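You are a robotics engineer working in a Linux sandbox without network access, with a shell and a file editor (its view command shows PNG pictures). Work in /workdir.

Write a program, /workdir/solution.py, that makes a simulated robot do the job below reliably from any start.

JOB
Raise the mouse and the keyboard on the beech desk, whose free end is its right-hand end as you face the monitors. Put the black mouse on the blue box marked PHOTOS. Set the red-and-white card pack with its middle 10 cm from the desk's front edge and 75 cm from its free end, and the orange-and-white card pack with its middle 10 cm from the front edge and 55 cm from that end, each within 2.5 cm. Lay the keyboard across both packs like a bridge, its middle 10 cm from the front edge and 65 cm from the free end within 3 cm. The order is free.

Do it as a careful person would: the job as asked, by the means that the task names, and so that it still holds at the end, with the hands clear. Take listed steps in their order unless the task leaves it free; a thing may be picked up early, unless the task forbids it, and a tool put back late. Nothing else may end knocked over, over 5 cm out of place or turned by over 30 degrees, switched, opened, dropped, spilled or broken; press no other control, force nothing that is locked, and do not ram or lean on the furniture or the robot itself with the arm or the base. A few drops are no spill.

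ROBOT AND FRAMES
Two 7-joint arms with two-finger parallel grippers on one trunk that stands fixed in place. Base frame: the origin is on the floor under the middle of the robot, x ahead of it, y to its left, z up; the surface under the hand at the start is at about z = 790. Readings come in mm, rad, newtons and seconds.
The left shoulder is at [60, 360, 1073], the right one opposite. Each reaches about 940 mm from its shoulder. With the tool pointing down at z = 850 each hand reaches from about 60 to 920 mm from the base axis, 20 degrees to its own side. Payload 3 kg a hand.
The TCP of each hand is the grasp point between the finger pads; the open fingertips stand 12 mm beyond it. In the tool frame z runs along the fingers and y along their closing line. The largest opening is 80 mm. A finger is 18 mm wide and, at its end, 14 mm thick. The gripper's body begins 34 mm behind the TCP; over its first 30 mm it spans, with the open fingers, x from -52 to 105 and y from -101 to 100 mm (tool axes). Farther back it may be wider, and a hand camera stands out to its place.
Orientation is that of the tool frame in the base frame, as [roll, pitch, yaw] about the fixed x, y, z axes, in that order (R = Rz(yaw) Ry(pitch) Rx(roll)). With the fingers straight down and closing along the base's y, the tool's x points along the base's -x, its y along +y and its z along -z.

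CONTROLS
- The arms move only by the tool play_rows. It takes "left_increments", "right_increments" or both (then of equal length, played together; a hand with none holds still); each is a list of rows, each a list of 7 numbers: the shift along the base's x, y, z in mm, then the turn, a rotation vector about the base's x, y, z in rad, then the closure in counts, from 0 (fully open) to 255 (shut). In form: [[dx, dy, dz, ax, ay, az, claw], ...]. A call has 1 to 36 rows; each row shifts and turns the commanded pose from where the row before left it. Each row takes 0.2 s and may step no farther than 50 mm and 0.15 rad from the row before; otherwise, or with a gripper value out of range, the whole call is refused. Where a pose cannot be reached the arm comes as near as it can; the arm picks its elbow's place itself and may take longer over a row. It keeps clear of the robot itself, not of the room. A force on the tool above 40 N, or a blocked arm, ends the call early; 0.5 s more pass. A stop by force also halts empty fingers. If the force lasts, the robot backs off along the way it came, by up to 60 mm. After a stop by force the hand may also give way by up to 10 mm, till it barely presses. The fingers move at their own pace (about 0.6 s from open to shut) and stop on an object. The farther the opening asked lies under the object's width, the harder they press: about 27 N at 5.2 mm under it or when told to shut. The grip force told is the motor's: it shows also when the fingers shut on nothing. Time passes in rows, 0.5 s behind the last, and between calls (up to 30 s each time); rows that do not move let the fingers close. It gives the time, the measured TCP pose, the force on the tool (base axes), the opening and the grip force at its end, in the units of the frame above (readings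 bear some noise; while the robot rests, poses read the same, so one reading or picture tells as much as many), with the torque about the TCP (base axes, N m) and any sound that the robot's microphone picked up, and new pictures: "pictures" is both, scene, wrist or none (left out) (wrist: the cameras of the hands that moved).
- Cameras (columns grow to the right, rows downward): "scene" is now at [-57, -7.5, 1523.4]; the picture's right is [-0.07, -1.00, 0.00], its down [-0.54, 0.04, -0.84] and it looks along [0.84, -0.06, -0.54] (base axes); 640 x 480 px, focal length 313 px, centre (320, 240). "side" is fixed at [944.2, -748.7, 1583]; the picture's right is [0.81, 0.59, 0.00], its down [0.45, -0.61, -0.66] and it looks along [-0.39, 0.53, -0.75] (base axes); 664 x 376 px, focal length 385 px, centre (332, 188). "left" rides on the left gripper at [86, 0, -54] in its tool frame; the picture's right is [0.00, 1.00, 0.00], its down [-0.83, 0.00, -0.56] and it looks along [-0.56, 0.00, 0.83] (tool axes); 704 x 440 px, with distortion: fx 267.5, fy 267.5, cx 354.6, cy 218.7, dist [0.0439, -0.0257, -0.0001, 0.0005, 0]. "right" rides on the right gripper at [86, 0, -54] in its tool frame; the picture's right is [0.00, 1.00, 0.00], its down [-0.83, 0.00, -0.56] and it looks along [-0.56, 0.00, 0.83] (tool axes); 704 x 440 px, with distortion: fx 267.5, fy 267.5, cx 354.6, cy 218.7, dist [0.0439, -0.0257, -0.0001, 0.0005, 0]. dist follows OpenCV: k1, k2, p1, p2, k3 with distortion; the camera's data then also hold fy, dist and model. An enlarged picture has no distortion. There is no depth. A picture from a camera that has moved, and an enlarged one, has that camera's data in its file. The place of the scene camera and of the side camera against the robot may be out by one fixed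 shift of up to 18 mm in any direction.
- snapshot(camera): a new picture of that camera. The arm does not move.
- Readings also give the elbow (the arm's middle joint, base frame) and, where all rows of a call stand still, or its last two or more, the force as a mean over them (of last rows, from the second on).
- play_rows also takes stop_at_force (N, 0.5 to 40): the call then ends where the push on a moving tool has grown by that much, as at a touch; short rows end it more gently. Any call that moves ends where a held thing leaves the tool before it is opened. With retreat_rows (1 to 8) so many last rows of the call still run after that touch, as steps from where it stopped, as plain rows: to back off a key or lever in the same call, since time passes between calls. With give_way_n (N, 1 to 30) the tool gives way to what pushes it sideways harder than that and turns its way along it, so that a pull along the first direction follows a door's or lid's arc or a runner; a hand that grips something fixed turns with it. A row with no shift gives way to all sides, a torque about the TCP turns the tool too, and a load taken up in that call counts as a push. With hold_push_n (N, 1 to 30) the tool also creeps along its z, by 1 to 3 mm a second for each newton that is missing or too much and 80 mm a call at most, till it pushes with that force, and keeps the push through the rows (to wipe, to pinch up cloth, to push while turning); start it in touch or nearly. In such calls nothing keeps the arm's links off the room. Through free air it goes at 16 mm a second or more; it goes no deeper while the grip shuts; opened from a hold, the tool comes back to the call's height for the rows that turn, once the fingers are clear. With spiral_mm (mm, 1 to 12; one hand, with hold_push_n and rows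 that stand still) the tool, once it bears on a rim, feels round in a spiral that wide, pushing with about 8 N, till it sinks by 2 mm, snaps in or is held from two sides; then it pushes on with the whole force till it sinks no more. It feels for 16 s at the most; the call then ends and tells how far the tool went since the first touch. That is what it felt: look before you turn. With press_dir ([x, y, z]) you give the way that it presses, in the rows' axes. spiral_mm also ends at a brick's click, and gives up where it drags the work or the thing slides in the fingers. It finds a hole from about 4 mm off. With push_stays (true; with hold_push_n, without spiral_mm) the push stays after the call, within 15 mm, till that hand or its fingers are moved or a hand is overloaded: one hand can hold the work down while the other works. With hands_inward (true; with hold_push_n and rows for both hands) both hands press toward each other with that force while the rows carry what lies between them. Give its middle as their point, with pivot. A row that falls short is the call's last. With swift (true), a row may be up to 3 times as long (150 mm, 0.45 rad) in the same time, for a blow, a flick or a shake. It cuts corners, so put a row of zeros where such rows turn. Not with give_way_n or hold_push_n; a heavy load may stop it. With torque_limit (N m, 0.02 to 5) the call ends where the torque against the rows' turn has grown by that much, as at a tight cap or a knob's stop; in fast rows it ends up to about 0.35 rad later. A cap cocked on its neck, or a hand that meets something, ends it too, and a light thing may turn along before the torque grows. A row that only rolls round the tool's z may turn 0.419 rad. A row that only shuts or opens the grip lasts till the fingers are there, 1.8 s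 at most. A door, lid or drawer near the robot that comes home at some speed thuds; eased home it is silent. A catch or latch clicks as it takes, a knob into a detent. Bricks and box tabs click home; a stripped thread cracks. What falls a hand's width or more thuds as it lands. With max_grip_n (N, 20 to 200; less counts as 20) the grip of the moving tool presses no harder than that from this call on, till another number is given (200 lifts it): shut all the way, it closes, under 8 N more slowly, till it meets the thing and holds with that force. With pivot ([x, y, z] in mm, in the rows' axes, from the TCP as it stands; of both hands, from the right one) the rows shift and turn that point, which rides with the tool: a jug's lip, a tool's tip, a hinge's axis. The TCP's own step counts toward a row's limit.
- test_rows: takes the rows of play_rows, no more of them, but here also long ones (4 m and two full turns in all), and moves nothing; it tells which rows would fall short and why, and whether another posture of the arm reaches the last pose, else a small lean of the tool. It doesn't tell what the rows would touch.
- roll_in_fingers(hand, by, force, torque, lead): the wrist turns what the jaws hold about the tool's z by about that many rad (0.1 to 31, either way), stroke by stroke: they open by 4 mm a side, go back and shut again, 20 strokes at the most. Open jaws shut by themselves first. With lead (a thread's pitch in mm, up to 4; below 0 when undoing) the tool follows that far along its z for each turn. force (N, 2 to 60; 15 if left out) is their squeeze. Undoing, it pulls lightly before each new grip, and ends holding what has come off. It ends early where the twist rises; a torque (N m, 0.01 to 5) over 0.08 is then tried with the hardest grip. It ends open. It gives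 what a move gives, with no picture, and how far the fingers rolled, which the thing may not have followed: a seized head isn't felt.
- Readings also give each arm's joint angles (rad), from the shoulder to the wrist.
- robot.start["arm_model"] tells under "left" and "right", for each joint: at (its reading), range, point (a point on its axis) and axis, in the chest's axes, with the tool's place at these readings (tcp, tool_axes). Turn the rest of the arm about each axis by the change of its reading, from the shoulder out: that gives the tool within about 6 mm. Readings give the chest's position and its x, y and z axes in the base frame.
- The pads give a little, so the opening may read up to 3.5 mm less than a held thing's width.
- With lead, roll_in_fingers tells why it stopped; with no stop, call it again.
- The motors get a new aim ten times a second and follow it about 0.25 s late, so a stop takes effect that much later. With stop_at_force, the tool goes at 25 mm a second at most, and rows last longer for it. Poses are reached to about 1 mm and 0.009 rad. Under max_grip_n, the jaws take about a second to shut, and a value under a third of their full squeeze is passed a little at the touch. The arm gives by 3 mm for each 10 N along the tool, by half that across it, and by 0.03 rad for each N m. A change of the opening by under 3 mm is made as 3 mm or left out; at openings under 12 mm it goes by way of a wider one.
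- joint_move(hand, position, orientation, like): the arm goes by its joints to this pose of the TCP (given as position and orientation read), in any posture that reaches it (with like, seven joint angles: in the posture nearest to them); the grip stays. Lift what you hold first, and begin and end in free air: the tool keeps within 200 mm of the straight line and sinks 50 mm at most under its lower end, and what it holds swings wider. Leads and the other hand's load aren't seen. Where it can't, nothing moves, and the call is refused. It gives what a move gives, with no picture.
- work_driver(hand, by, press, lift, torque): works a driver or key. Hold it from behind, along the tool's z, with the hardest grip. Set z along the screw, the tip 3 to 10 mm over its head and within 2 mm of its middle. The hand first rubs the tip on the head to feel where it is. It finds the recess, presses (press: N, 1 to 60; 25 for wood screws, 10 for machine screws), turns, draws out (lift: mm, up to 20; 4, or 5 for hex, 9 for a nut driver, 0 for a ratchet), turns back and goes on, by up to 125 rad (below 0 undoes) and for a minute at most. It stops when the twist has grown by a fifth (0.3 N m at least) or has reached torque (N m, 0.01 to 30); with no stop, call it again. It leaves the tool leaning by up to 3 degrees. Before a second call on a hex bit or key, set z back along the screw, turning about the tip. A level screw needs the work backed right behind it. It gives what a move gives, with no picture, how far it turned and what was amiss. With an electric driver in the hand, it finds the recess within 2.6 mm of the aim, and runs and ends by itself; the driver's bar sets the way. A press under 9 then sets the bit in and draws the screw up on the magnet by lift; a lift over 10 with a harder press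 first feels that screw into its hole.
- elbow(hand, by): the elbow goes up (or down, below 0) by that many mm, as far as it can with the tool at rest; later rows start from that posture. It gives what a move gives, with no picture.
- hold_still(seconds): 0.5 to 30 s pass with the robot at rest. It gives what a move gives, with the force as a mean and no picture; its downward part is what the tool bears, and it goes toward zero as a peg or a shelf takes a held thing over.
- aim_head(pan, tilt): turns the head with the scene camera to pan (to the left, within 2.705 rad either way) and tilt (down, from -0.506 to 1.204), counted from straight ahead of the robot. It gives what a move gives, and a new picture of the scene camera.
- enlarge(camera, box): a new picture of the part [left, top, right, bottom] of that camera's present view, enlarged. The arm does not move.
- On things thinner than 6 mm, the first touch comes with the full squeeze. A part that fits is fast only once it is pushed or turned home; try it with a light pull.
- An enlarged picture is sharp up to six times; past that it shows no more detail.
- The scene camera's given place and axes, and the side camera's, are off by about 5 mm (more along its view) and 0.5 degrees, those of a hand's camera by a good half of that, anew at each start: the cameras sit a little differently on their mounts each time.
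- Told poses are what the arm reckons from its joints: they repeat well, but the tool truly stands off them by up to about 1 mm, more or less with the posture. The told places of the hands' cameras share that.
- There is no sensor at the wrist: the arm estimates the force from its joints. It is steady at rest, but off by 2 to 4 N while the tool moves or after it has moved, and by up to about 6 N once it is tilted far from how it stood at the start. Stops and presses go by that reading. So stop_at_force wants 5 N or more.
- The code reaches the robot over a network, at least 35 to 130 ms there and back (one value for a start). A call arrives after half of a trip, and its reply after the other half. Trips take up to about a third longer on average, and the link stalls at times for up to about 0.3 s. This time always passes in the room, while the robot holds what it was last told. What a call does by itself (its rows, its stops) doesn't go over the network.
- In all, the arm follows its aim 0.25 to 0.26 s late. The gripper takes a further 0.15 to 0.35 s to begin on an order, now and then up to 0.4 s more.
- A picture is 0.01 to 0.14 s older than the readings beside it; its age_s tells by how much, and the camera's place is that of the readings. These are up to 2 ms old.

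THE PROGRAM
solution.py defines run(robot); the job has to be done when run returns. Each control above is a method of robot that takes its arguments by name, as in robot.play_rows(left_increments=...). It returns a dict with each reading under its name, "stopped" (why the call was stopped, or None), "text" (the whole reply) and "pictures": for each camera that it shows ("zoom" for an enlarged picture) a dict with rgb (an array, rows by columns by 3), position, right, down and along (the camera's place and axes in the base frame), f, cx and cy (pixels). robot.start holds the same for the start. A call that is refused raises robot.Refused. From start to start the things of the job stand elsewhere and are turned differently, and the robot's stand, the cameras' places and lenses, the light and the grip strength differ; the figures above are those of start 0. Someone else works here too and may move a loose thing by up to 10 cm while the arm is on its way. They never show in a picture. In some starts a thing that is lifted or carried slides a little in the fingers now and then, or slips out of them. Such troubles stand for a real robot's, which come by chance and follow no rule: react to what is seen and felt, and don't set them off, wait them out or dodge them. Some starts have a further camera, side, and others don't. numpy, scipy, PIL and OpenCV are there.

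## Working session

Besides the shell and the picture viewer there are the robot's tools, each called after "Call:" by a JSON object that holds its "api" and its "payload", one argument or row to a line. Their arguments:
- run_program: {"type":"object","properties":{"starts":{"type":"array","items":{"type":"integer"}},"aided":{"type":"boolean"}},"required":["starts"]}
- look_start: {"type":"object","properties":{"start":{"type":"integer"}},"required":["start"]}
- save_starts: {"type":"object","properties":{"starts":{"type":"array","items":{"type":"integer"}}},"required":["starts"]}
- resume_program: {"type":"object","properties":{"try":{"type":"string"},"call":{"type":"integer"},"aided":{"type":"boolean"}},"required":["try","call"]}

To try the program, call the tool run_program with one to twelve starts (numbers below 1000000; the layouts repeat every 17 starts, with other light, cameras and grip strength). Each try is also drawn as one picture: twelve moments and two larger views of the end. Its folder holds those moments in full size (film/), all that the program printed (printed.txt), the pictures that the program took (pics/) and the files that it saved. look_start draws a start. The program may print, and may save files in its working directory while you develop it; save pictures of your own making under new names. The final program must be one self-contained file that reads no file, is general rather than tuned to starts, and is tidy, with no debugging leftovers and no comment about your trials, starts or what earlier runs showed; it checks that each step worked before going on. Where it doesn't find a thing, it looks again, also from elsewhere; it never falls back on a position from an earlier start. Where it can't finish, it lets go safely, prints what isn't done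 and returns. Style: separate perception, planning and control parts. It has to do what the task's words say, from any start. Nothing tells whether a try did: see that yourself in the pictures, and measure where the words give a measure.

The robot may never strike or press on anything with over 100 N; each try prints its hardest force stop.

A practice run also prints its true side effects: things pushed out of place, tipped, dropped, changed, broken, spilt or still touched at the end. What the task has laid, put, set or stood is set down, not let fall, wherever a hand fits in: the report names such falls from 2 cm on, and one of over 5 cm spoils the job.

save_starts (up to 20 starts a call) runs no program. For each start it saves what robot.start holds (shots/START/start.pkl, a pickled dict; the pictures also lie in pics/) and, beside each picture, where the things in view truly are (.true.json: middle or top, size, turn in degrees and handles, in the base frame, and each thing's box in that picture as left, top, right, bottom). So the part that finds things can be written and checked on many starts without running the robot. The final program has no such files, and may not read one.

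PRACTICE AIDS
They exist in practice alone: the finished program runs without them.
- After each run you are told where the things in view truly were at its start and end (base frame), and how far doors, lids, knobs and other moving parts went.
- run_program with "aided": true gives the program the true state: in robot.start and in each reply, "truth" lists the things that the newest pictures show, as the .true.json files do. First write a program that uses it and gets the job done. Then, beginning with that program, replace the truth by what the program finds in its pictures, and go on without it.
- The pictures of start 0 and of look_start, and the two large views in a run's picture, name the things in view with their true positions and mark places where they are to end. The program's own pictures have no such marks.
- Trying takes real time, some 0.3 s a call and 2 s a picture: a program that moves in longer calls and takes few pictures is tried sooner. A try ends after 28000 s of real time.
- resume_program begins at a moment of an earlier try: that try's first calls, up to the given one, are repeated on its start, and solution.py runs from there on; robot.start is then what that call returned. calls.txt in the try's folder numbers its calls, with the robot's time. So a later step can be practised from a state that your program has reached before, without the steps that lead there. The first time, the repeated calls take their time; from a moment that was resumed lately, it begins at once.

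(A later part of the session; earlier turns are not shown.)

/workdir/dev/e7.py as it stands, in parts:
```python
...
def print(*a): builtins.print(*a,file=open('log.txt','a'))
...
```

Call:
{"api": "run_program", "payload": {
  "starts": [349,350,351,352,353,354,355,356]
}}

```text
start 349: the program ran to its end; ended at 121 s after 53 calls; force stops 0; side effects: none; picture: runs/026_start349/film.png
truly, at the start (base frame, mm): computer mouse middle [830.0, -285.0, 810.0], turned -100.0 degrees; photo box middle [683.0, -592.0, 810.0], turned -81.0 degrees; flash card pack middle [621.0, 273.0, 801.0], turned 0.0 degrees; beech desk top [860.0, 170.0, 790.0], turned -90.0 degrees; flash card pack middle [608.0, -243.0, 801.0], turned 0.0 degrees; keyboard middle [785.0, -9.0, 803.0], turned -90.0 degrees; keyboard space key middle [742.0, 81.0, 818.0], slid to -0.0 (shut 0.0, open 2.0); keyboard key y middle [767.0, 165.0, 817.0], slid to -0.0 (shut 0.0, open 2.0); keyboard key x middle [767.0, 146.0, 817.0], slid to -0.0 (shut 0.0, open 2.0); keyboard key c middle [767.0, 126.0, 818.0], slid to -0.0 (shut 0.0, open 2.0); keyboard key v middle [767.0, 107.0, 818.0], slid to -0.0 (shut 0.0, open 2.0); keyboard key b middle [767.0, 87.0, 818.0], slid to -0.0 (shut 0.0, open 2.0); keyboard key n middle [767.0, 68.0, 818.0], slid to -0.0 (shut 0.0, open 2.0); keyboard key s middle [790.0, 153.0, 817.0], slid to -0.0 (shut 0.0, open 2.0); keyboard key a middle [790.0, 172.0, 817.0], slid to -0.0 (shut 0.0, open 2.0); keyboard key d middle [790.0, 133.0, 818.0], slid to -0.0 (shut 0.0, open 2.0)
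truly, at the end (base frame, mm): computer mouse middle [676.0, -589.0, 850.0], turned 7.0 degrees; photo box middle [683.0, -592.0, 810.0], turned -81.0 degrees; flash card pack middle [606.0, 93.0, 801.0], turned 0.0 degrees; beech desk top [860.0, 170.0, 790.0], turned -90.0 degrees; flash card pack middle [605.0, -104.0, 801.0], turned 0.0 degrees; keyboard middle [606.0, -7.0, 823.0], turned -90.0 degrees; keyboard key y middle [590.0, 167.0, 839.0], slid to -0.0 (shut 0.0, open 2.0); keyboard key a middle [612.0, 174.0, 839.0], slid to -0.0 (shut 0.0, open 2.0); keyboard key q middle [635.0, 181.0, 839.0], slid to -0.0 (shut 0.0, open 2.0); keyboard key x middle [590.0, 148.0, 839.0], slid to -0.0 (shut 0.0, open 2.0); keyboard key s middle [612.0, 155.0, 839.0], slid to -0.0 (shut 0.0, open 2.0); keyboard key w middle [635.0, 162.0, 839.0], slid to -0.0 (shut 0.0, open 2.0); keyboard key one middle [658.0, 188.0, 839.0], slid to -0.0 (shut 0.0, open 2.0); keyboard key d middle [612.0, 135.0, 839.0], slid to -0.0 (shut 0.0, open 2.0); keyboard key c middle [590.0, 128.0, 839.0], slid to -0.0 (shut 0.0, open 2.0); keyboard key two middle [657.0, 168.0, 839.0], slid to -0.0 (shut 0.0, open 2.0)
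truly, parts that move: keyboard space key slides from 0 (shut) to 2 (open) mm: -0 at the start, -0 to -0 on the way, -0 at the end; keyboard key y slides from 0 (shut) to 2 (open) mm: -0 at the start, -0 to -0 on the way, -0 at the end; keyboard key x slides from 0 (shut) to 2 (open) mm: -0 at the start, -0 to -0 on the way, -0 at the end; keyboard key c slides from 0 (shut) to 2 (open) mm: -0 at the start, -0 to -0 on the way, -0 at the end; keyboard key v slides from 0 (shut) to 2 (open) mm: -0 at the start, -0 to -0 on the way, -0 at the end; keyboard key b slides from 0 (shut) to 2 (open) mm: -0 at the start, -0 to -0 on the way, -0 at the end; keyboard key n slides from 0 (shut) to 2 (open) mm: -0 at the start, -0 to -0 on the way, -0 at the end; keyboard key s slides from 0 (shut) to 2 (open) mm: -0 at the start, -0 to -0 on the way, -0 at the end
Done: the mouse and the keyboard are raised.

start 350: the program ran to its end; ended at 116 s after 47 calls; force stops 0; side effects: none; picture: runs/026_start350/film.png
truly, at the start (base frame, mm): computer mouse middle [830.0, -185.0, 810.0], turned -100.0 degrees; photo box middle [684.0, -451.0, 810.0], turned 73.0 degrees; flash card pack middle [620.0, 390.0, 801.0], turned 0.0 degrees; beech desk top [860.0, 270.0, 790.0], turned -90.0 degrees; flash card pack middle [605.0, -175.0, 801.0], turned 0.0 degrees; keyboard middle [770.0, 90.0, 803.0], turned -90.0 degrees; keyboard space key middle [727.0, 180.0, 818.0], slid to -0.0 (shut 0.0, open 2.0); keyboard key x middle [753.0, 245.0, 818.0], slid to -0.0 (shut 0.0, open 2.0); keyboard key y middle [753.0, 264.0, 817.0], slid to -0.0 (shut 0.0, open 2.0); keyboard key c middle [753.0, 225.0, 818.0], slid to -0.0 (shut 0.0, open 2.0); keyboard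 key v middle [753.0, 206.0, 818.0], slid to -0.0 (shut 0.0, open 2.0); keyboard key b middle [753.0, 186.0, 818.0], slid to -0.0 (shut 0.0, open 2.0); keyboard key s middle [775.0, 252.0, 817.0], slid to -0.0 (shut 0.0, open 2.0); keyboard key d middle [775.0, 232.0, 818.0], slid to -0.0 (shut 0.0, open 2.0); keyboard key a middle [775.0, 271.0, 817.0], slid to -0.0 (shut 0.0, open 2.0); keyboard key n middle [753.0, 167.0, 818.0], slid to -0.0 (shut 0.0, open 2.0)
truly, at the end (base frame, mm): computer mouse middle [679.0, -452.0, 850.0], turned -18.0 degrees; photo box middle [684.0, -451.0, 810.0], turned 73.0 degrees; flash card pack middle [606.0, 189.0, 801.0], turned 0.0 degrees; beech desk top [860.0, 270.0, 790.0], turned -90.0 degrees; flash card pack middle [607.0, -9.0, 801.0], turned 0.0 degrees; keyboard middle [608.0, 91.0, 823.0], turned -91.0 degrees; keyboard key y middle [592.0, 265.0, 839.0], slid to -0.0 (shut 0.0, open 2.0); keyboard key a middle [615.0, 272.0, 839.0], slid to -0.0 (shut 0.0, open 2.0); keyboard key q middle [638.0, 279.0, 839.0], slid to -0.0 (shut 0.0, open 2.0); keyboard key x middle [592.0, 246.0, 839.0], slid to -0.0 (shut 0.0, open 2.0); keyboard key s middle [615.0, 252.0, 839.0], slid to -0.0 (shut 0.0, open 2.0); keyboard key w middle [637.0, 259.0, 839.0], slid to -0.0 (shut 0.0, open 2.0); keyboard key one middle [660.0, 285.0, 839.0], slid to -0.0 (shut 0.0, open 2.0); keyboard key d middle [615.0, 233.0, 839.0], slid to -0.0 (shut 0.0, open 2.0); keyboard key c middle [592.0, 226.0, 839.0], slid to -0.0 (shut 0.0, open 2.0); keyboard key two middle [660.0, 266.0, 839.0], slid to -0.0 (shut 0.0, open 2.0)
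truly, parts that move: keyboard space key slides from 0 (shut) to 2 (open) mm: -0 at the start, -0 to -0 on the way, -0 at the end; keyboard key x slides from 0 (shut) to 2 (open) mm: -0 at the start, -0 to -0 on the way, -0 at the end; keyboard key y slides from 0 (shut) to 2 (open) mm: -0 at the start, -0 to -0 on the way, -0 at the end; keyboard key c slides from 0 (shut) to 2 (open) mm: -0 at the start, -0 to -0 on the way, -0 at the end; keyboard key v slides from 0 (shut) to 2 (open) mm: -0 at the start, -0 to -0 on the way, -0 at the end; keyboard key b slides from 0 (shut) to 2 (open) mm: -0 at the start, -0 to -0 on the way, -0 at the end; keyboard key s slides from 0 (shut) to 2 (open) mm: -0 at the start, -0 to -0 on the way, -0 at the end; keyboard key d slides from 0 (shut) to 2 (open) mm: -0 at the start, -0 to -0 on the way, -0 at the end
Done: the mouse and the keyboard are raised.

start 351: the program ran to its end; ended at 111 s after 45 calls; force stops 0; side effects: none; picture: runs/026_start351/film.png
truly, at the start (base frame, mm): computer mouse middle [830.0, -185.0, 810.0], turned -100.0 degrees; photo box middle [598.0, -337.0, 810.0], turned -56.0 degrees; flash card pack middle [608.0, 381.0, 801.0], turned 0.0 degrees; beech desk top [860.0, 270.0, 790.0], turned -90.0 degrees; flash card pack middle [629.0, -174.0, 801.0], turned 0.0 degrees; keyboard middle [770.0, 90.0, 803.0], turned -90.0 degrees; keyboard space key middle [727.0, 180.0, 818.0], slid to -0.0 (shut 0.0, open 2.0); keyboard key v middle [753.0, 206.0, 818.0], slid to -0.0 (shut 0.0, open 2.0); keyboard key c middle [753.0, 225.0, 818.0], slid to -0.0 (shut 0.0, open 2.0); keyboard key b middle [753.0, 186.0, 818.0], slid to -0.0 (shut 0.0, open 2.0);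 keyboard key x middle [753.0, 245.0, 818.0], slid to -0.0 (shut 0.0, open 2.0); keyboard key n middle [753.0, 167.0, 818.0], slid to -0.0 (shut 0.0, open 2.0); keyboard key y middle [753.0, 264.0, 817.0], slid to -0.0 (shut 0.0, open 2.0); keyboard key m middle [753.0, 147.0, 818.0], slid to -0.0 (shut 0.0, open 2.0); keyboard key f middle [775.0, 213.0, 818.0], slid to -0.0 (shut 0.0, open 2.0); keyboard key g middle [775.0, 193.0, 818.0], slid to -0.0 (shut 0.0, open 2.0)
truly, at the end (base frame, mm): computer mouse middle [595.0, -335.0, 850.0], turned -146.0 degrees; photo box middle [598.0, -337.0, 810.0], turned -56.0 degrees; flash card pack middle [610.0, 191.0, 801.0], turned 0.0 degrees; beech desk top [860.0, 270.0, 790.0], turned -90.0 degrees; flash card pack middle [609.0, -13.0, 801.0], turned 0.0 degrees; keyboard middle [608.0, 89.0, 823.0], turned -91.0 degrees; keyboard key y middle [593.0, 263.0, 839.0], slid to -0.0 (shut 0.0, open 2.0); keyboard key a middle [616.0, 270.0, 839.0], slid to -0.0 (shut 0.0, open 2.0); keyboard key q middle [638.0, 276.0, 839.0], slid to -0.0 (shut 0.0, open 2.0); keyboard key x middle [593.0, 243.0, 839.0], slid to -0.0 (shut 0.0, open 2.0); keyboard key s middle [616.0, 250.0, 839.0], slid to -0.0 (shut 0.0, open 2.0); keyboard key w middle [638.0, 257.0, 839.0], slid to -0.0 (shut 0.0, open 2.0); keyboard key one middle [661.0, 283.0, 839.0], slid to -0.0 (shut 0.0, open 2.0); keyboard key d middle [615.0, 231.0, 839.0], slid to -0.0 (shut 0.0, open 2.0); keyboard key c middle [593.0, 224.0, 839.0], slid to -0.0 (shut 0.0, open 2.0); keyboard key two middle [661.0, 263.0, 839.0], slid to -0.0 (shut 0.0, open 2.0)
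truly, parts that move: keyboard space key slides from 0 (shut) to 2 (open) mm: -0 at the start, -0 to -0 on the way, -0 at the end; keyboard key v slides from 0 (shut) to 2 (open) mm: -0 at the start, -0 to -0 on the way, -0 at the end; keyboard key c slides from 0 (shut) to 2 (open) mm: -0 at the start, -0 to -0 on the way, -0 at the end; keyboard key b slides from 0 (shut) to 2 (open) mm: -0 at the start, -0 to -0 on the way, -0 at the end; keyboard key x slides from 0 (shut) to 2 (open) mm: -0 at the start, -0 to -0 on the way, -0 at the end; keyboard key n slides from 0 (shut) to 2 (open) mm: -0 at the start, -0 to -0 on the way, -0 at the end; keyboard key y slides from 0 (shut) to 2 (open) mm: -0 at the start, -0 to -0 on the way, -0 at the end; keyboard key m slides from 0 (shut) to 2 (open) mm: -0 at the start, -0 to -0 on the way, -0 at the end
Done: the mouse and the keyboard are raised.

start 352: the program ran to its end; ended at 165 s after 74 calls; force stops 0; side effects: none; picture: runs/026_start352/film.png
truly, at the start (base frame, mm): computer mouse middle [880.0, -285.0, 810.0], turned -100.0 degrees; photo box middle [674.0, -510.0, 810.0], turned -118.0 degrees; flash card pack middle [652.0, 288.0, 801.0], turned 0.0 degrees; beech desk top [910.0, 170.0, 790.0], turned -90.0 degrees; flash card pack middle [650.0, -260.0, 801.0], turned 0.0 degrees; keyboard middle [820.0, -10.0, 803.0], turned -90.0 degrees; keyboard space key middle [777.0, 80.0, 818.0], slid to -0.0 (shut 0.0, open 2.0); keyboard key v middle [803.0, 106.0, 818.0], slid to -0.0 (shut 0.0, open 2.0); keyboard key c middle [803.0, 125.0, 818.0], slid to -0.0 (shut 0.0, open 2.0); keyboard key b middle [803.0, 86.0, 818.0], slid to -0.0 (shut 0.0, open 2.0);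 keyboard key x middle [803.0, 145.0, 818.0], slid to -0.0 (shut 0.0, open 2.0); keyboard key n middle [803.0, 67.0, 818.0], slid to -0.0 (shut 0.0, open 2.0); keyboard key y middle [803.0, 164.0, 817.0], slid to -0.0 (shut 0.0, open 2.0); keyboard key m middle [803.0, 47.0, 818.0], slid to -0.0 (shut 0.0, open 2.0); keyboard key f middle [825.0, 113.0, 818.0], slid to -0.0 (shut 0.0, open 2.0); keyboard key d middle [825.0, 132.0, 818.0], slid to -0.0 (shut 0.0, open 2.0)
truly, at the end (base frame, mm): computer mouse middle [674.0, -515.0, 850.0], turned -27.0 degrees; photo box middle [674.0, -510.0, 810.0], turned -118.0 degrees; flash card pack middle [658.0, 85.0, 801.0], turned 0.0 degrees; beech desk top [910.0, 170.0, 790.0], turned -90.0 degrees; flash card pack middle [659.0, -115.0, 801.0], turned 0.0 degrees; keyboard middle [659.0, -15.0, 823.0], turned -90.0 degrees; keyboard key y middle [642.0, 159.0, 839.0], slid to -0.0 (shut 0.0, open 2.0); keyboard key a middle [664.0, 166.0, 839.0], slid to -0.0 (shut 0.0, open 2.0); keyboard key q middle [687.0, 173.0, 839.0], slid to -0.0 (shut 0.0, open 2.0); keyboard key x middle [642.0, 139.0, 839.0], slid to -0.0 (shut 0.0, open 2.0); keyboard key s middle [664.0, 146.0, 839.0], slid to -0.0 (shut 0.0, open 2.0); keyboard key w middle [687.0, 153.0, 839.0], slid to -0.0 (shut 0.0, open 2.0); keyboard key one middle [710.0, 179.0, 839.0], slid to -0.0 (shut 0.0, open 2.0); keyboard key d middle [664.0, 127.0, 839.0], slid to -0.0 (shut 0.0, open 2.0); keyboard key c middle [642.0, 120.0, 839.0], slid to -0.0 (shut 0.0, open 2.0); keyboard key two middle [709.0, 160.0, 839.0], slid to -0.0 (shut 0.0, open 2.0)
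truly, parts that move: keyboard space key slides from 0 (shut) to 2 (open) mm: -0 at the start, -0 to -0 on the way, -0 at the end; keyboard key v slides from 0 (shut) to 2 (open) mm: -0 at the start, -0 to -0 on the way, -0 at the end; keyboard key c slides from 0 (shut) to 2 (open) mm: -0 at the start, -0 to -0 on the way, -0 at the end; keyboard key b slides from 0 (shut) to 2 (open) mm: -0 at the start, -0 to -0 on the way, -0 at the end; keyboard key x slides from 0 (shut) to 2 (open) mm: -0 at the start, -0 to -0 on the way, -0 at the end; keyboard key n slides from 0 (shut) to 2 (open) mm: -0 at the start, -0 to -0 on the way, -0 at the end; keyboard key y slides from 0 (shut) to 2 (open) mm: -0 at the start, -0 to -0 on the way, -0 at the end; keyboard key m slides from 0 (shut) to 2 (open) mm: -0 at the start, -0 to -0 on the way, -0 at the end
Looking again: a move was stopped: stopped in row 11 (right hand): the held thing left the tool; the commanded pose is now the measured one.
Done: the mouse and the keyboard are raised.

start 353: the program ran to its end; ended at 162 s after 74 calls; force stops 0; side effects: none; picture: runs/026_start353/film.png
truly, at the start (base frame, mm): computer mouse middle [830.0, -285.0, 810.0], turned -100.0 degrees; photo box middle [612.0, -519.0, 810.0], turned -97.0 degrees; flash card pack middle [624.0, 280.0, 801.0], turned 0.0 degrees; beech desk top [860.0, 170.0, 790.0], turned -90.0 degrees; flash card pack middle [636.0, -253.0, 801.0], turned 0.0 degrees; keyboard middle [770.0, -10.0, 803.0], turned -90.0 degrees; keyboard space key middle [727.0, 80.0, 818.0], slid to -0.0 (shut 0.0, open 2.0); keyboard key c middle [753.0, 125.0, 818.0], slid to -0.0 (shut 0.0, open 2.0); keyboard key x middle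 [753.0, 145.0, 818.0], slid to -0.0 (shut 0.0, open 2.0); keyboard key v middle [753.0, 106.0, 818.0], slid to -0.0 (shut 0.0, open 2.0); keyboard key y middle [753.0, 164.0, 817.0], slid to -0.0 (shut 0.0, open 2.0); keyboard key b middle [753.0, 86.0, 818.0], slid to -0.0 (shut 0.0, open 2.0); keyboard key n middle [753.0, 67.0, 818.0], slid to -0.0 (shut 0.0, open 2.0); keyboard key d middle [775.0, 132.0, 818.0], slid to -0.0 (shut 0.0, open 2.0); keyboard key f middle [775.0, 113.0, 818.0], slid to -0.0 (shut 0.0, open 2.0); keyboard key s middle [775.0, 152.0, 817.0], slid to -0.0 (shut 0.0, open 2.0)
truly, at the end (base frame, mm): computer mouse middle [610.0, -522.0, 850.0], turned -9.0 degrees; photo box middle [612.0, -519.0, 810.0], turned -97.0 degrees; flash card pack middle [609.0, 96.0, 801.0], turned 0.0 degrees; beech desk top [860.0, 170.0, 790.0], turned -90.0 degrees; flash card pack middle [609.0, -107.0, 801.0], turned 0.0 degrees; keyboard middle [608.0, -8.0, 823.0], turned -90.0 degrees; keyboard key y middle [590.0, 166.0, 839.0], slid to -0.0 (shut 0.0, open 2.0); keyboard key a middle [613.0, 173.0, 839.0], slid to -0.0 (shut 0.0, open 2.0); keyboard key q middle [635.0, 180.0, 839.0], slid to -0.0 (shut 0.0, open 2.0); keyboard key s middle [613.0, 153.0, 839.0], slid to -0.0 (shut 0.0, open 2.0); keyboard key x middle [590.0, 146.0, 839.0], slid to -0.0 (shut 0.0, open 2.0); keyboard key w middle [635.0, 160.0, 839.0], slid to -0.0 (shut 0.0, open 2.0); keyboard key one middle [658.0, 187.0, 839.0], slid to -0.0 (shut 0.0, open 2.0); keyboard key d middle [613.0, 134.0, 839.0], slid to -0.0 (shut 0.0, open 2.0); keyboard key two middle [658.0, 167.0, 839.0], slid to -0.0 (shut 0.0, open 2.0); keyboard key c middle [590.0, 127.0, 839.0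], slid to -0.0 (shut 0.0, open 2.0)
truly, parts that move: keyboard space key slides from 0 (shut) to 2 (open) mm: -0 at the start, -0 to -0 on the way, -0 at the end; keyboard key c slides from 0 (shut) to 2 (open) mm: -0 at the start, -0 to -0 on the way, -0 at the end; keyboard key x slides from 0 (shut) to 2 (open) mm: -0 at the start, -0 to -0 on the way, -0 at the end; keyboard key v slides from 0 (shut) to 2 (open) mm: -0 at the start, -0 to -0 on the way, -0 at the end; keyboard key y slides from 0 (shut) to 2 (open) mm: -0 at the start, -0 to -0 on the way, -0 at the end; keyboard key b slides from 0 (shut) to 2 (open) mm: -0 at the start, -0 to -0 on the way, -0 at the end; keyboard key n slides from 0 (shut) to 2 (open) mm: -0 at the start, -0 to -0 on the way, -0 at the end; keyboard key d slides from 0 (shut) to 2 (open) mm: -0 at the start, -0 to -0 on the way, -0 at the end
Looking again: a move was stopped: stopped in row 10 (left hand): the held thing left the tool; the commanded pose is now the measured one.
Done: the mouse and the keyboard are raised.

start 354: the program ran to its end; ended at 137 s after 58 calls; force stops 0; side effects: none; picture: runs/026_start354/film.png
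truly, at the start (base frame, mm): computer mouse middle [880.0, -185.0, 810.0], turned -100.0 degrees; photo box middle [631.0, -382.0, 810.0], turned 139.0 degrees; flash card pack middle [670.0, 390.0, 801.0], turned 0.0 degrees; beech desk top [910.0, 270.0, 790.0], turned -90.0 degrees; flash card pack middle [650.0, -160.0, 801.0], turned 0.0 degrees; keyboard middle [818.0, 98.0, 803.0], turned -90.0 degrees; keyboard space key middle [775.0, 188.0, 818.0], slid to -0.0 (shut 0.0, open 2.0); keyboard key v middle [801.0, 214.0, 818.0], slid to -0.0 (shut 0.0, open 2.0); keyboard key b middle [801.0, 194.0, 818.0], slid to -0.0 (shut 0.0, open 2.0); keyboard key c middle [801.0, 233.0, 818.0], slid to -0.0 (shut 0.0, open 2.0); keyboard key n middle [801.0, 175.0, 818.0], slid to -0.0 (shut 0.0, open 2.0); keyboard key x middle [801.0, 253.0, 817.0], slid to -0.0 (shut 0.0, open 2.0); keyboard key m middle [801.0, 155.0, 818.0], slid to -0.0 (shut 0.0, open 2.0); keyboard key y middle [801.0, 272.0, 817.0], slid to -0.0 (shut 0.0, open 2.0); keyboard key g middle [823.0, 201.0, 818.0], slid to -0.0 (shut 0.0, open 2.0); keyboard key f middle [823.0, 221.0, 818.0], slid to -0.0 (shut 0.0, open 2.0)
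truly, at the end (base frame, mm): computer mouse middle [628.0, -381.0, 850.0], turned -132.0 degrees; photo box middle [631.0, -382.0, 810.0], turned 139.0 degrees; flash card pack middle [663.0, 190.0, 801.0], turned 0.0 degrees; beech desk top [910.0, 270.0, 790.0], turned -90.0 degrees; flash card pack middle [662.0, -18.0, 801.0], turned 0.0 degrees; keyboard middle [660.0, 86.0, 823.0], turned -90.0 degrees; keyboard key y middle [644.0, 260.0, 839.0], slid to -0.0 (shut 0.0, open 2.0); keyboard key a middle [666.0, 267.0, 839.0], slid to -0.0 (shut 0.0, open 2.0); keyboard key q middle [689.0, 273.0, 839.0], slid to -0.0 (shut 0.0, open 2.0); keyboard key s middle [666.0, 247.0, 839.0], slid to -0.0 (shut 0.0, open 2.0); keyboard key x middle [643.0, 240.0, 839.0], slid to -0.0 (shut 0.0, open 2.0); keyboard key w middle [689.0, 254.0, 839.0], slid to -0.0 (shut 0.0, open 2.0); keyboard key one middle [711.0, 280.0, 839.0], slid to -0.0 (shut 0.0, open 2.0); keyboard key d middle [666.0, 228.0, 839.0], slid to -0.0 (shut 0.0, open 2.0); keyboard key two middle [711.0, 261.0, 839.0], slid to -0.0 (shut 0.0, open 2.0); keyboard key c middle [643.0, 221.0, 839.0], slid to -0.0 (shut 0.0, open 2.0)
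truly, parts that move: keyboard space key slides from 0 (shut) to 2 (open) mm: -0 at the start, -0 to -0 on the way, -0 at the end; keyboard key v slides from 0 (shut) to 2 (open) mm: -0 at the start, -0 to -0 on the way, -0 at the end; keyboard key b slides from 0 (shut) to 2 (open) mm: -0 at the start, -0 to -0 on the way, -0 at the end; keyboard key c slides from 0 (shut) to 2 (open) mm: -0 at the start, -0 to -0 on the way, -0 at the end; keyboard key n slides from 0 (shut) to 2 (open) mm: -0 at the start, -0 to -0 on the way, -0 at the end; keyboard key x slides from 0 (shut) to 2 (open) mm: -0 at the start, -0 to -0 on the way, -0 at the end; keyboard key m slides from 0 (shut) to 2 (open) mm: -0 at the start, -0 to -0 on the way, -0 at the end; keyboard key y slides from 0 (shut) to 2 (open) mm: -0 at the start, -0 to -0 on the way, -0 at the end
Done: the mouse and the keyboard are raised.

start 355: the program ran to its end; ended at 142 s after 63 calls; force stops 0; side effects: none; picture: runs/026_start355/film.png
truly, at the start (base frame, mm): computer mouse middle [830.0, -235.0, 810.0], turned -100.0 degrees; photo box middle [545.0, -481.0, 810.0], turned 95.0 degrees; flash card pack middle [607.0, 364.0, 801.0], turned 0.0 degrees; beech desk top [860.0, 220.0, 790.0], turned -90.0 degrees; flash card pack middle [593.0, -221.0, 801.0], turned 0.0 degrees; keyboard middle [750.0, 44.0, 803.0], turned -90.0 degrees; keyboard minus key middle [716.0, -131.0, 820.0], slid to -0.0 (shut 0.0, open 2.0); keyboard space key middle [707.0, 134.0, 818.0], slid to -0.0 (shut 0.0, open 2.0); keyboard right key middle [744.0, -131.0, 820.0], slid to -0.0 (shut 0.0, open 2.0); keyboard key y middle [733.0, 218.0, 817.0], slid to -0.0 (shut 0.0, open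 2.0); keyboard plus key middle [716.0, -91.0, 820.0], slid to -0.0 (shut 0.0, open 2.0); keyboard key x middle [733.0, 198.0, 817.0], slid to -0.0 (shut 0.0, open 2.0); keyboard key c middle [733.0, 179.0, 818.0], slid to -0.0 (shut 0.0, open 2.0); keyboard key v middle [733.0, 159.0, 818.0], slid to -0.0 (shut 0.0, open 2.0); keyboard key b middle [733.0, 140.0, 818.0], slid to -0.0 (shut 0.0, open 2.0); keyboard key n middle [733.0, 120.0, 818.0], slid to -0.0 (shut 0.0, open 2.0)
truly, at the end (base frame, mm): computer mouse middle [545.0, -484.0, 850.0], turned 5.0 degrees; photo box middle [545.0, -481.0, 810.0], turned 95.0 degrees; flash card pack middle [608.0, 141.0, 801.0], turned 1.0 degrees; beech desk top [860.0, 220.0, 790.0], turned -90.0 degrees; flash card pack middle [608.0, -57.0, 801.0], turned 0.0 degrees; keyboard middle [608.0, 42.0, 823.0], turned -90.0 degrees; keyboard key y middle [591.0, 216.0, 839.0], slid to -0.0 (shut 0.0, open 2.0); keyboard key a middle [614.0, 223.0, 839.0], slid to -0.0 (shut 0.0, open 2.0); keyboard key q middle [636.0, 230.0, 839.0], slid to -0.0 (shut 0.0, open 2.0); keyboard key x middle [591.0, 197.0, 839.0], slid to -0.0 (shut 0.0, open 2.0); keyboard key s middle [614.0, 204.0, 839.0], slid to -0.0 (shut 0.0, open 2.0); keyboard key w middle [636.0, 211.0, 839.0], slid to -0.0 (shut 0.0, open 2.0); keyboard key one middle [659.0, 237.0, 839.0], slid to -0.0 (shut 0.0, open 2.0); keyboard key d middle [614.0, 184.0, 839.0], slid to -0.0 (shut 0.0, open 2.0); keyboard key c middle [591.0, 177.0, 839.0], slid to -0.0 (shut 0.0, open 2.0); keyboard key two middle [659.0, 218.0, 839.0], slid to -0.0 (shut 0.0, open 2.0)
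truly, parts that move: keyboard minus key slides from 0 (shut) to 2 (open) mm: -0 at the start, -0 to -0 on the way, -0 at the end; keyboard space key slides from 0 (shut) to 2 (open) mm: -0 at the start, -0 to -0 on the way, -0 at the end; keyboard right key slides from 0 (shut) to 2 (open) mm: -0 at the start, -0 to -0 on the way, -0 at the end; keyboard key y slides from 0 (shut) to 2 (open) mm: -0 at the start, -0 to -0 on the way, -0 at the end; keyboard plus key slides from 0 (shut) to 2 (open) mm: -0 at the start, -0 to -0 on the way, -0 at the end; keyboard key x slides from 0 (shut) to 2 (open) mm: -0 at the start, -0 to -0 on the way, -0 at the end; keyboard key c slides from 0 (shut) to 2 (open) mm: -0 at the start, -0 to -0 on the way, -0 at the end; keyboard key v slides from 0 (shut) to 2 (open) mm: -0 at the start, -0 to -0 on the way, -0 at the end
Looking again: a move was stopped: stopped in row 11 (right hand): the held thing left the tool; the commanded pose is now the measured one.
Done: the mouse and the keyboard are raised.

start 356: the program ran to its end; ended at 115 s after 45 calls; force stops 0; side effects: none; picture: runs/026_start356/film.png
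truly, at the start (base frame, mm): computer mouse middle [830.0, -185.0, 810.0], turned -100.0 degrees; photo box middle [693.0, -372.0, 810.0], turned -84.0 degrees; flash card pack middle [637.0, 387.0, 801.0], turned 0.0 degrees; beech desk top [860.0, 270.0, 790.0], turned -90.0 degrees; flash card pack middle [614.0, -142.0, 801.0], turned 0.0 degrees; keyboard middle [770.0, 90.0, 803.0], turned -90.0 degrees; keyboard key y middle [753.0, 264.0, 817.0], slid to -0.0 (shut 0.0, open 2.0); keyboard key x middle [753.0, 245.0, 818.0], slid to -0.0 (shut 0.0, open 2.0); keyboard space key middle [727.0, 180.0, 818.0], slid to -0.0 (shut 0.0, open 2.0); keyboard key c middle [753.0, 225.0, 818.0], slid to -0.0 (shut 0.0, open 2.0); keyboard key v middle [753.0, 206.0, 818.0], slid to -0.0 (shut 0.0, open 2.0); keyboard key b middle [753.0, 186.0, 818.0], slid to -0.0 (shut 0.0, open 2.0); keyboard key a middle [775.0, 271.0, 817.0], slid to -0.0 (shut 0.0, open 2.0); keyboard key s middle [775.0, 252.0, 817.0], slid to -0.0 (shut 0.0, open 2.0); keyboard key d middle [775.0, 232.0, 818.0], slid to -0.0 (shut 0.0, open 2.0); keyboard key n middle [753.0, 167.0, 818.0], slid to -0.0 (shut 0.0, open 2.0)
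truly, at the end (base frame, mm): computer mouse middle [695.0, -377.0, 850.0], turned 6.0 degrees; photo box middle [693.0, -372.0, 810.0], turned -84.0 degrees; flash card pack middle [611.0, 186.0, 801.0], turned 0.0 degrees; beech desk top [860.0, 270.0, 790.0], turned -90.0 degrees; flash card pack middle [611.0, -16.0, 801.0], turned 0.0 degrees; keyboard middle [609.0, 85.0, 823.0], turned -91.0 degrees; keyboard key y middle [594.0, 259.0, 839.0], slid to -0.0 (shut 0.0, open 2.0); keyboard key a middle [616.0, 266.0, 839.0], slid to -0.0 (shut 0.0, open 2.0); keyboard key q middle [639.0, 272.0, 839.0], slid to -0.0 (shut 0.0, open 2.0); keyboard key x middle [594.0, 240.0, 839.0], slid to -0.0 (shut 0.0, open 2.0); keyboard key s middle [616.0, 246.0, 839.0], slid to -0.0 (shut 0.0, open 2.0); keyboard key w middle [639.0, 253.0, 839.0], slid to -0.0 (shut 0.0, open 2.0); keyboard key one middle [662.0, 279.0, 839.0], slid to -0.0 (shut 0.0, open 2.0); keyboard key d middle [616.0, 227.0, 839.0], slid to -0.0 (shut 0.0, open 2.0); keyboard key c middle [593.0, 220.0, 839.0], slid to -0.0 (shut 0.0, open 2.0); keyboard key two middle [661.0, 260.0, 839.0], slid to -0.0 (shut 0.0, open 2.0)
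truly, parts that move: keyboard key y slides from 0 (shut) to 2 (open) mm: -0 at the start, -0 to -0 on the way, -0 at the end; keyboard key x slides from 0 (shut) to 2 (open) mm: -0 at the start, -0 to -0 on the way, -0 at the end; keyboard space key slides from 0 (shut) to 2 (open) mm: -0 at the start, -0 to -0 on the way, -0 at the end; keyboard key c slides from 0 (shut) to 2 (open) mm: -0 at the start, -0 to -0 on the way, -0 at the end; keyboard key v slides from 0 (shut) to 2 (open) mm: -0 at the start, -0 to -0 on the way, -0 at the end; keyboard key b slides from 0 (shut) to 2 (open) mm: -0 at the start, -0 to -0 on the way, -0 at the end; keyboard key a slides from 0 (shut) to 2 (open) mm: -0 at the start, -0 to -0 on the way, -0 at the end; keyboard key s slides from 0 (shut) to 2 (open) mm: -0 at the start, -0 to -0 on the way, -0 at the end
Done: the mouse and the keyboard are raised.
```

```bash
cd /workdir && python3 - <<'E'
import math
# start: desk top, red, orange, keyboard, mouse, box (true, at the end)
R={349:((860,170),(606,93),(605,-104),(606,-7),(676,-589),(683,-592)),
350:((860,270),(606,189),(607,-9),(608,91),(679,-452),(684,-451)),
351:((860,270),(610,191),(609,-13),(608,89),(595,-335),(598,-337)),
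352:((910,170),(658,85),(659,-115),(659,-15),(674,-515),(674,-510)),
353:((860,170),(609,96),(609,-107),(608,-8),(610,-522),(612,-519)),
354:((910,270),(663,190),(662,-18),(660,86),(628,-381),(631,-382)),
355:((860,220),(608,141),(608,-57),(608,42),(545,-484),(545,-481)),
356:((860,270),(611,186),(611,-16),(609,85),(695,-377),(693,-372))}
for s,(d,r,o,k,m,b) in R.items():
    x=d[0]-250;y=d[1]-830
    print(s,[round(math.hypot(p[0]-x,p[1]-y-g),1) for p,g in((r,750),(o,550),(k,650))],'mouse off box middle',round(math.dist(m,b),1))
E
for s in 352 353 355; do echo == $s; cat runs/026_start$s/calls.txt | cut -c1-170; done | head -230
```

```text
349 [5.0, 7.8, 5.0] mouse off box middle 7.6
350 [4.1, 3.2, 2.2] mouse off box middle 5.1
351 [1.0, 3.2, 2.2] mouse off box middle 3.6
352 [5.4, 5.1, 5.1] mouse off box middle 5.0
353 [6.1, 3.2, 2.8] mouse off box middle 3.6
354 [3.0, 8.2, 4.0] mouse off box middle 3.2
355 [2.2, 3.6, 2.8] mouse off box middle 3.0
356 [4.1, 6.1, 5.1] mouse off box middle 5.4
== 352
1 2.1 s play_rows
2 4.4 s play_rows
3 5.7 s play_rows
4 9.5 s test_rows
5 12.8 s play_rows
6 14.2 s play_rows
7 15.6 s play_rows
8 15.7 s test_rows
9 16.4 s play_rows
10 16.7 s test_rows
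11 18.1 s play_rows
12 19.6 s play_rows
13 22.2 s play_rows
14 24.1 s play_rows
15 27.2 s play_rows
16 27.9 s play_rows
17 29.3 s play_rows
18 30.6 s play_rows
19 34.0 s play_rows
20 37.1 s test_rows
21 40.4 s play_rows
22 41.8 s play_rows
23 44.4 s play_rows
24 46.1 s play_rows
25 49.0 s play_rows
26 50.6 s play_rows
27 51.8 s play_rows
28 53.5 s play_rows
29 56.9 s play_rows
30 59.7 s test_rows
31 63.0 s play_rows
32 64.5 s play_rows
33 67.0 s play_rows
34 68.8 s play_rows
35 72.0 s play_rows
36 73.0 s play_rows
37 74.0 s play_rows
38 75.3 s play_rows
39 76.8 s play_rows
40 80.2 s play_rows
41 83.7 s test_rows
42 87.0 s play_rows
43 88.5 s play_rows
44 91.1 s play_rows
45 93.0 s play_rows
46 94.0 s play_rows
47 95.8 s play_rows
48 97.0 s play_rows
49 98.7 s play_rows
50 102.1 s play_rows
51 106.0 s test_rows
52 108.7 s play_rows
53 110.1 s play_rows
54 112.7 s play_rows
55 114.5 s play_rows
56 117.5 s play_rows
57 119.5 s play_rows
58 122.7 s play_rows
59 124.1 s play_rows
60 125.3 s play_rows
61 126.7 s play_rows
62 129.2 s play_rows
63 136.8 s play_rows
64 139.4 s play_rows
65 141.4 s play_rows
66 143.9 s play_rows
67 148.1 s play_rows
68 151.0 s play_rows
69 154.0 s play_rows
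70 156.7 s play_rows
71 159.3 s play_rows
72 160.8 s play_rows
73 162.5 s play_rows
74 164.7 s play_rows
== 353
1 2.2 s play_rows
2 5.0 s play_rows
3 7.0 s play_rows
4 10.4 s test_rows
5 13.8 s play_rows
6 15.1 s play_rows
7 16.5 s play_rows
8 16.6 s test_rows
9 17.4 s play_rows
10 17.6 s test_rows
11 18.7 s play_rows
12 20.1 s play_rows
13 22.7 s play_rows
14 24.0 s play_rows
15 26.4 s play_rows
16 28.0 s play_rows
17 29.0 s play_rows
18 30.7 s play_rows
19 34.1 s play_rows
20 37.7 s test_rows
21 41.1 s play_rows
22 42.5 s play_rows
23 45.1 s play_rows
24 46.4 s play_rows
25 48.9 s play_rows
26 49.6 s play_rows
27 51.2 s play_rows
28 52.7 s play_rows
29 56.1 s play_rows
30 59.4 s test_rows
31 62.7 s play_rows
32 64.1 s play_rows
33 66.7 s play_rows
34 68.0 s play_rows
35 70.2 s play_rows
36 71.2 s play_rows
37 72.3 s play_rows
38 73.4 s play_rows
39 75.0 s play_rows
40 78.3 s play_rows
41 81.8 s test_rows
42 85.2 s play_rows
43 86.6 s play_rows
44 89.0 s play_rows
45 90.6 s play_rows
46 91.6 s play_rows
47 93.1 s play_rows
48 94.3 s play_rows
49 96.0 s play_rows
50 99.4 s play_rows
51 102.9 s test_rows
52 105.5 s play_rows
53 106.8 s play_rows
54 109.4 s play_rows
55 110.8 s play_rows
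56 114.6 s play_rows
57 117.3 s play_rows
58 120.8 s play_rows
59 122.4 s play_rows
60 123.6 s play_rows
61 125.0 s play_rows
62 128.1 s play_rows
63 134.0 s play_rows
64 136.5 s play_rows
65 138.5 s play_rows
66 141.2 s play_rows
67 145.3 s play_rows
68 148.3 s play_rows
69 151.2 s play_rows
70 154.0 s play_rows
71 156.5 s play_rows
72 158.1 s play_rows
73 159.6 s play_rows
74 161.8 s play_rows
== 355
1 1.4 s play_rows
2 3.3 s play_rows
3 4.7 s play_rows
4 8.3 s test_rows
5 11.7 s play_rows
6 13.1 s play_rows
7 15.8 s play_rows
8 17.2 s play_rows
9 20.0 s play_rows
10 20.9 s play_rows
11 22.7 s play_rows
12 24.3 s play_rows
13 27.7 s play_rows
14 31.3 s test_rows
15 34.5 s play_rows
16 35.9 s play_rows
17 38.6 s play_rows
18 40.2 s play_rows
19 41.8 s play_rows
20 43.6 s play_rows
21 44.8 s play_rows
22 46.6 s play_rows
23 50.1 s play_rows
24 52.8 s test_rows
25 56.2 s play_rows
26 57.7 s play_rows
27 59.2 s play_rows
28 59.5 s test_rows
29 60.3 s play_rows
30 60.7 s test_rows
31 61.7 s play_rows
32 63.2 s play_rows
33 65.9 s play_rows
34 67.4 s play_rows
35 70.8 s play_rows
36 72.7 s play_rows
37 74.0 s play_rows
38 75.8 s play_rows
39 79.2 s play_rows
40 82.8 s test_rows
41 85.4 s play_rows
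42 86.8 s play_rows
43 89.2 s play_rows
44 90.7 s play_rows
45 94.5 s play_rows
46 96.5 s play_rows
47 100.3 s play_rows
48 101.9 s play_rows
49 103.2 s play_rows
50 104.6 s play_rows
51 108.2 s play_rows
52 114.3 s play_rows
53 116.7 s play_rows
54 118.5 s play_rows
55 121.3 s play_rows
56 125.5 s play_rows
57 128.5 s play_rows
58 131.6 s play_rows
59 134.0 s play_rows
60 136.8 s play_rows
61 138.4 s play_rows
62 140.1 s play_rows
63 142.3 s play_rows
```

View /workdir/runs/026_start352/film.png

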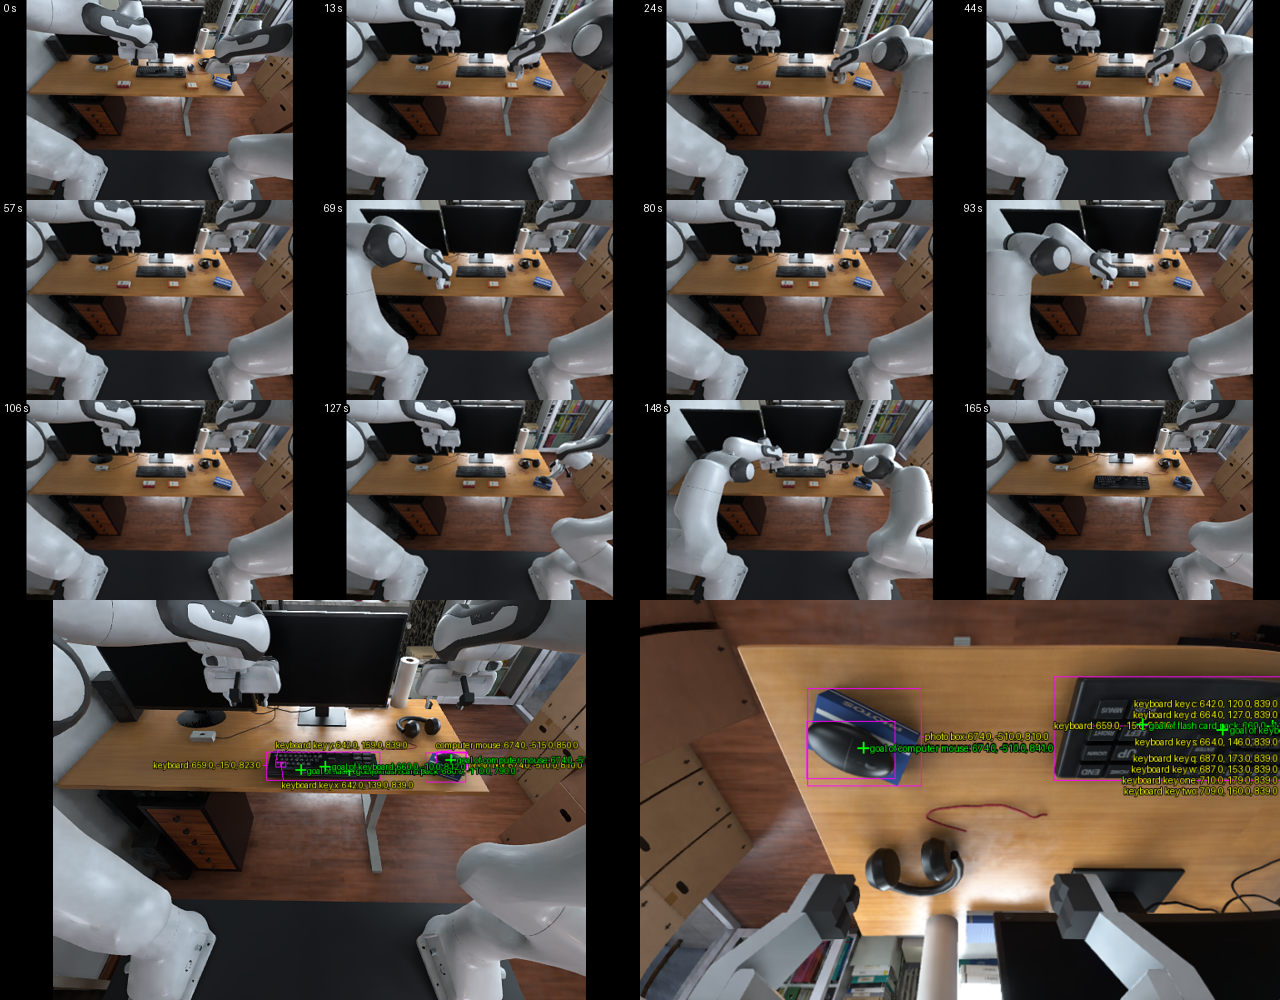

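```bash
cd /workdir && ls runs/026_start352/pics | head -60 && grep -n "^def \|^class \|^    def " solution.py && sed -n '/^def find(/,/^def /p' solution.py && sed -n '/^class View/,/^def /p' solution.py | head -50
```

```text
000_left.json
000_left.png
000_right.json
000_right.png
000_scene.json
000_scene.png
000_side.json
000_side.png
001_left.json
001_left.png
001_right.json
001_right.png
002_left.json
002_left.png
002_right.json
002_right.png
003_left.json
003_left.png
003_right.json
003_right.png
006_right.json
006_right.png
008_right.json
008_right.png
011_right.json
011_right.png
013_right.json
013_right.png
015_right.json
015_right.png
024_left.json
024_left.png
024_right.json
024_right.png
027_right.json
027_right.png
028_right.json
028_right.png
037_left.json
037_left.png
037_right.json
037_right.png
040_left.json
040_left.png
042_left.json
042_left.png
052_left.json
052_left.png
052_right.json
052_right.png
055_left.json
055_left.png
057_left.json
057_left.png
066_left.json
066_left.png
066_right.json
066_right.png
069_right.json
069_right.png
24:class Setback(Exception):
32:def turn(axis, angle):
36:def nearest_turn(angle, target):
41:def lattice(xs, ys, zs):
45:def block(length, width, low, high):
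49:def egg(length, width, height):
56:class Kind:
76:class Thing:
85:    def xy(self):
89:    def top(self):
93:    def raised(self):
96:    def to_base(self, points):
99:    def to_own(self, points):
102:    def distance(self, other):
105:    def change(self, other):
110:    def covers(self, xy, margin=0.0):
116:class Desk:
122:    def point(self, depth, along):
126:    def measure(self, xy):
129:    def agrees(self, other):
134:class Pose:
139:    def to_base(self, points):
142:    def shifted(self, shift):
145:    def lifted(self, height):
148:    def backed(self, distance):
152:def pointing_down(yaw=0.0, lean=0.0, roll=0.0):
157:def finger_points(opening, side):
163:def hand_points(opening):
180:def ramp(value, width):
184:def filled(mask):
192:def colour_maps(rgb):
216:class View:
219:    def __init__(self, picture, shift=0.0):
229:    def directions(self, points):
234:    def project(self, points):
244:    def covered_by(self, points, margin):
252:    def hide(self, points):
255:    def mix(self, colours):
259:    def sample(image, pixels):
264:class TopView:
267:    def __init__(self, views, low, high, z):
279:    def colour(self, colours, unseen=0.0):
284:def pattern(kind, yaw):
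290:    def within(grow):
306:def likely_places(kind, views, base, low, high, count=3):
333:def outline(view, points, count=120):
343:def edge_offsets(view, inside, spot, ahead, search):
361:def compare_outline(thing, view, inside, search):
374:def fit_outline(thing, views):
395:def loneness(thing, views, known):
406:def find(kind, views, low, high, base=DESK_Z, known=()):
419:def find_near(thing, views, known=(), reach=130):
423:def follow(thing, views):
429:def camera_shift(pictures):
440:    def strip(middle, side):
449:def find_desk(views):
455:    def turned(layer, yaw):
460:    def rise(image, axis, span):
464:    def straightness(yaw):
482:def find_mouse_on(box, views):
493:def find_things(views, desk, before):
528:def gaps(points, thing):
541:def clearance(points, things):
551:def underside(thing):
559:def others(things, kind):
563:def goal_of(kind, desk, things):
571:def in_place(kind, desk, things):
579:def hand_for(thing, desk):
584:class Grip:
591:    def pose(self, thing):
594:    def held(self, kind, pose):
600:    def bulk(self, thing):
604:    def room(self, thing, obstacles):
610:def facings(thing, hand):
618:def grip_choices(hand, thing, goal, obstacles):
636:def roomier_place(thing, desk, obstacles):
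638:    def room(place):
641:    def slid(way, distance):
651:def carry_path(grip, start, end, desk, obstacles):
677:def last_free_spot(grip, kind, path, obstacles):
683:def clamp_poses(keyboard):
690:def clamp_room(keyboard, goal, obstacles):
700:def parking_place(desk, things, views):
702:    def room(place):
714:def open_steps(desk, things, views):
755:class Arms:
758:    def __init__(self, robot):
764:    def pose(self, hand):
768:    def opening(self, hand):
771:    def view(self, hand):
779:    def calibrate_cameras(self):
785:    def rows(self, hand, path, step, turn_step=0.12):
795:    def still(self, hand, count=1):
798:    def play(self, rows, **options):
802:    def travel(self, paths, step=30, look=False, **options):
815:    def go(self, paths, **options):
824:    def feel(self, poses, step=5, slack=3.0):
835:    def reaches(self, hand, path):
839:    def set_opening(self, hand, opening):
843:    def work_fingers(self, hands, opening):
848:    def holds(self, hand, kind):
851:    def withdraw(self):
862:class OneHandMove:
865:    def __init__(self, arms, desk, things, goal, check_box):
873:    def run(self):
881:    def choose_grip(self, thing):
892:    def slide_clear(self, thing):
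907:    def look_from(self, thing, distance):
912:    def approach(self):
935:    def take(self, thing):
943:    def carry(self, thing):
957:    def follow_path(self, path, look=False):
962:    def check_seat(self):
969:    def box_below(self):
975:    def set_down(self):
988:class KeyboardMove:
991:    def __init__(self, arms, things, goal):
994:    def run(self):
1004:    def views(self):
1007:    def go_over(self, keyboard, back, height):
1011:    def approach(self):
1034:    def between(self):
1039:    def clamped(self):
1042:    def load(self):
1045:    def press_along(self, shift, count, yaw=0.0, force=CLAMP_FORCE):
1052:    def shift(self, shift, count, yaw=0.0):
1059:    def lift(self, keyboard):
1067:    def carry(self):
1078:    def set_down(self, base):
1088:class Job:
1093:    def __init__(self, robot):
1099:    def look(self, places, z=LOOK_Z, yaw=0.0):
1108:    def look_over_desk(self, depth=70, alongs=(880, 290), z=LOOK_Z):
1111:    def measure_desk(self):
1130:    def survey(self):
1140:    def work(self):
1159:    def unfinished(self):
1164:def run(robot):
def find(kind, views, low, high, base=DESK_Z, known=()):
    """The thing of this kind whose middle lies between two corners, or None."""
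    best, best_merit = None, LEAST_MERIT[kind]
    for guess, score in likely_places(kind, views, base, low, high):
        thing, support = fit_outline(guess, views)
        merit = score * support
        if kind is MOUSE and not thing.raised:
            merit *= max(loneness(thing, views, known), 0.5)
        if merit > best_merit:
            best, best_merit = thing, merit
    return best


def find_near(thing, views, known=(), reach=130):
class View:
    """One picture with its camera."""

    def __init__(self, picture, shift=0.0):
        self.axes = np.array([picture["right"], picture["down"], picture["along"]], float)
        self.position = np.array(picture["position"], float) + shift * self.axes[0]
        self.focus = np.array([picture["f"], picture.get("fy", picture["f"])], float)
        self.centre = np.array([picture["cx"], picture["cy"]], float)
        self.distortion = np.array(picture.get("dist", np.zeros(5)), float)
        self.maps = colour_maps(picture["rgb"])
        self.clear = np.zeros(picture["rgb"].shape[:2], np.float32)
        self.clear[3:-3, 3:-3] = 1

    def directions(self, points):
        """Places in an ideal picture of focal length 1."""
        local = (np.asarray(points, float) - self.position) @ self.axes.T
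        return local[..., :2] / np.maximum(local[..., 2:], 1e-3 * np.abs(local).sum(-1, keepdims=True))

    def project(self, points):
        ideal = np.clip(self.directions(points), -2, 2)
        x, y = ideal[..., 0], ideal[..., 1]
        k1, k2, p1, p2, k3 = self.distortion
        r2 = np.minimum(x * x + y * y, 2.8)
        gain = 1 + r2 * (k1 + r2 * (k2 + r2 * k3))
        bent = np.stack([x * gain + 2 * p1 * x * y + p2 * (r2 + 2 * x * x),
                         y * gain + 2 * p2 * x * y + p1 * (r2 + 2 * y * y)], -1)
        return bent * self.focus + self.centre

    def covered_by(self, points, margin):
        """The pixels that a convex body covers, and so many more all round."""
        mask = np.zeros(self.clear.shape, np.uint8)
        rim = np.round(self.project(outline(self, points)[0])).astype(np.int32)
        cv2.fillPoly(mask, [rim], 1)
        cv2.polylines(mask, [rim], True, 1, 2 * margin + 1)
        return mask > 0

    def hide(self, points):
        self.clear[self.covered_by(points, 8)] = 0

    def mix(self, colours):
        return np.minimum(sum(self.maps[colour] for colour in colours), 1)

    @staticmethod
    def sample(image, pixels):
        pixels = pixels.astype(np.float32)
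        return cv2.remap(image, pixels[..., 0], pixels[..., 1], cv2.INTER_LINEAR)


class TopView:
    """Colours on a level plane, merged from several views; nearer cameras count more."""
```

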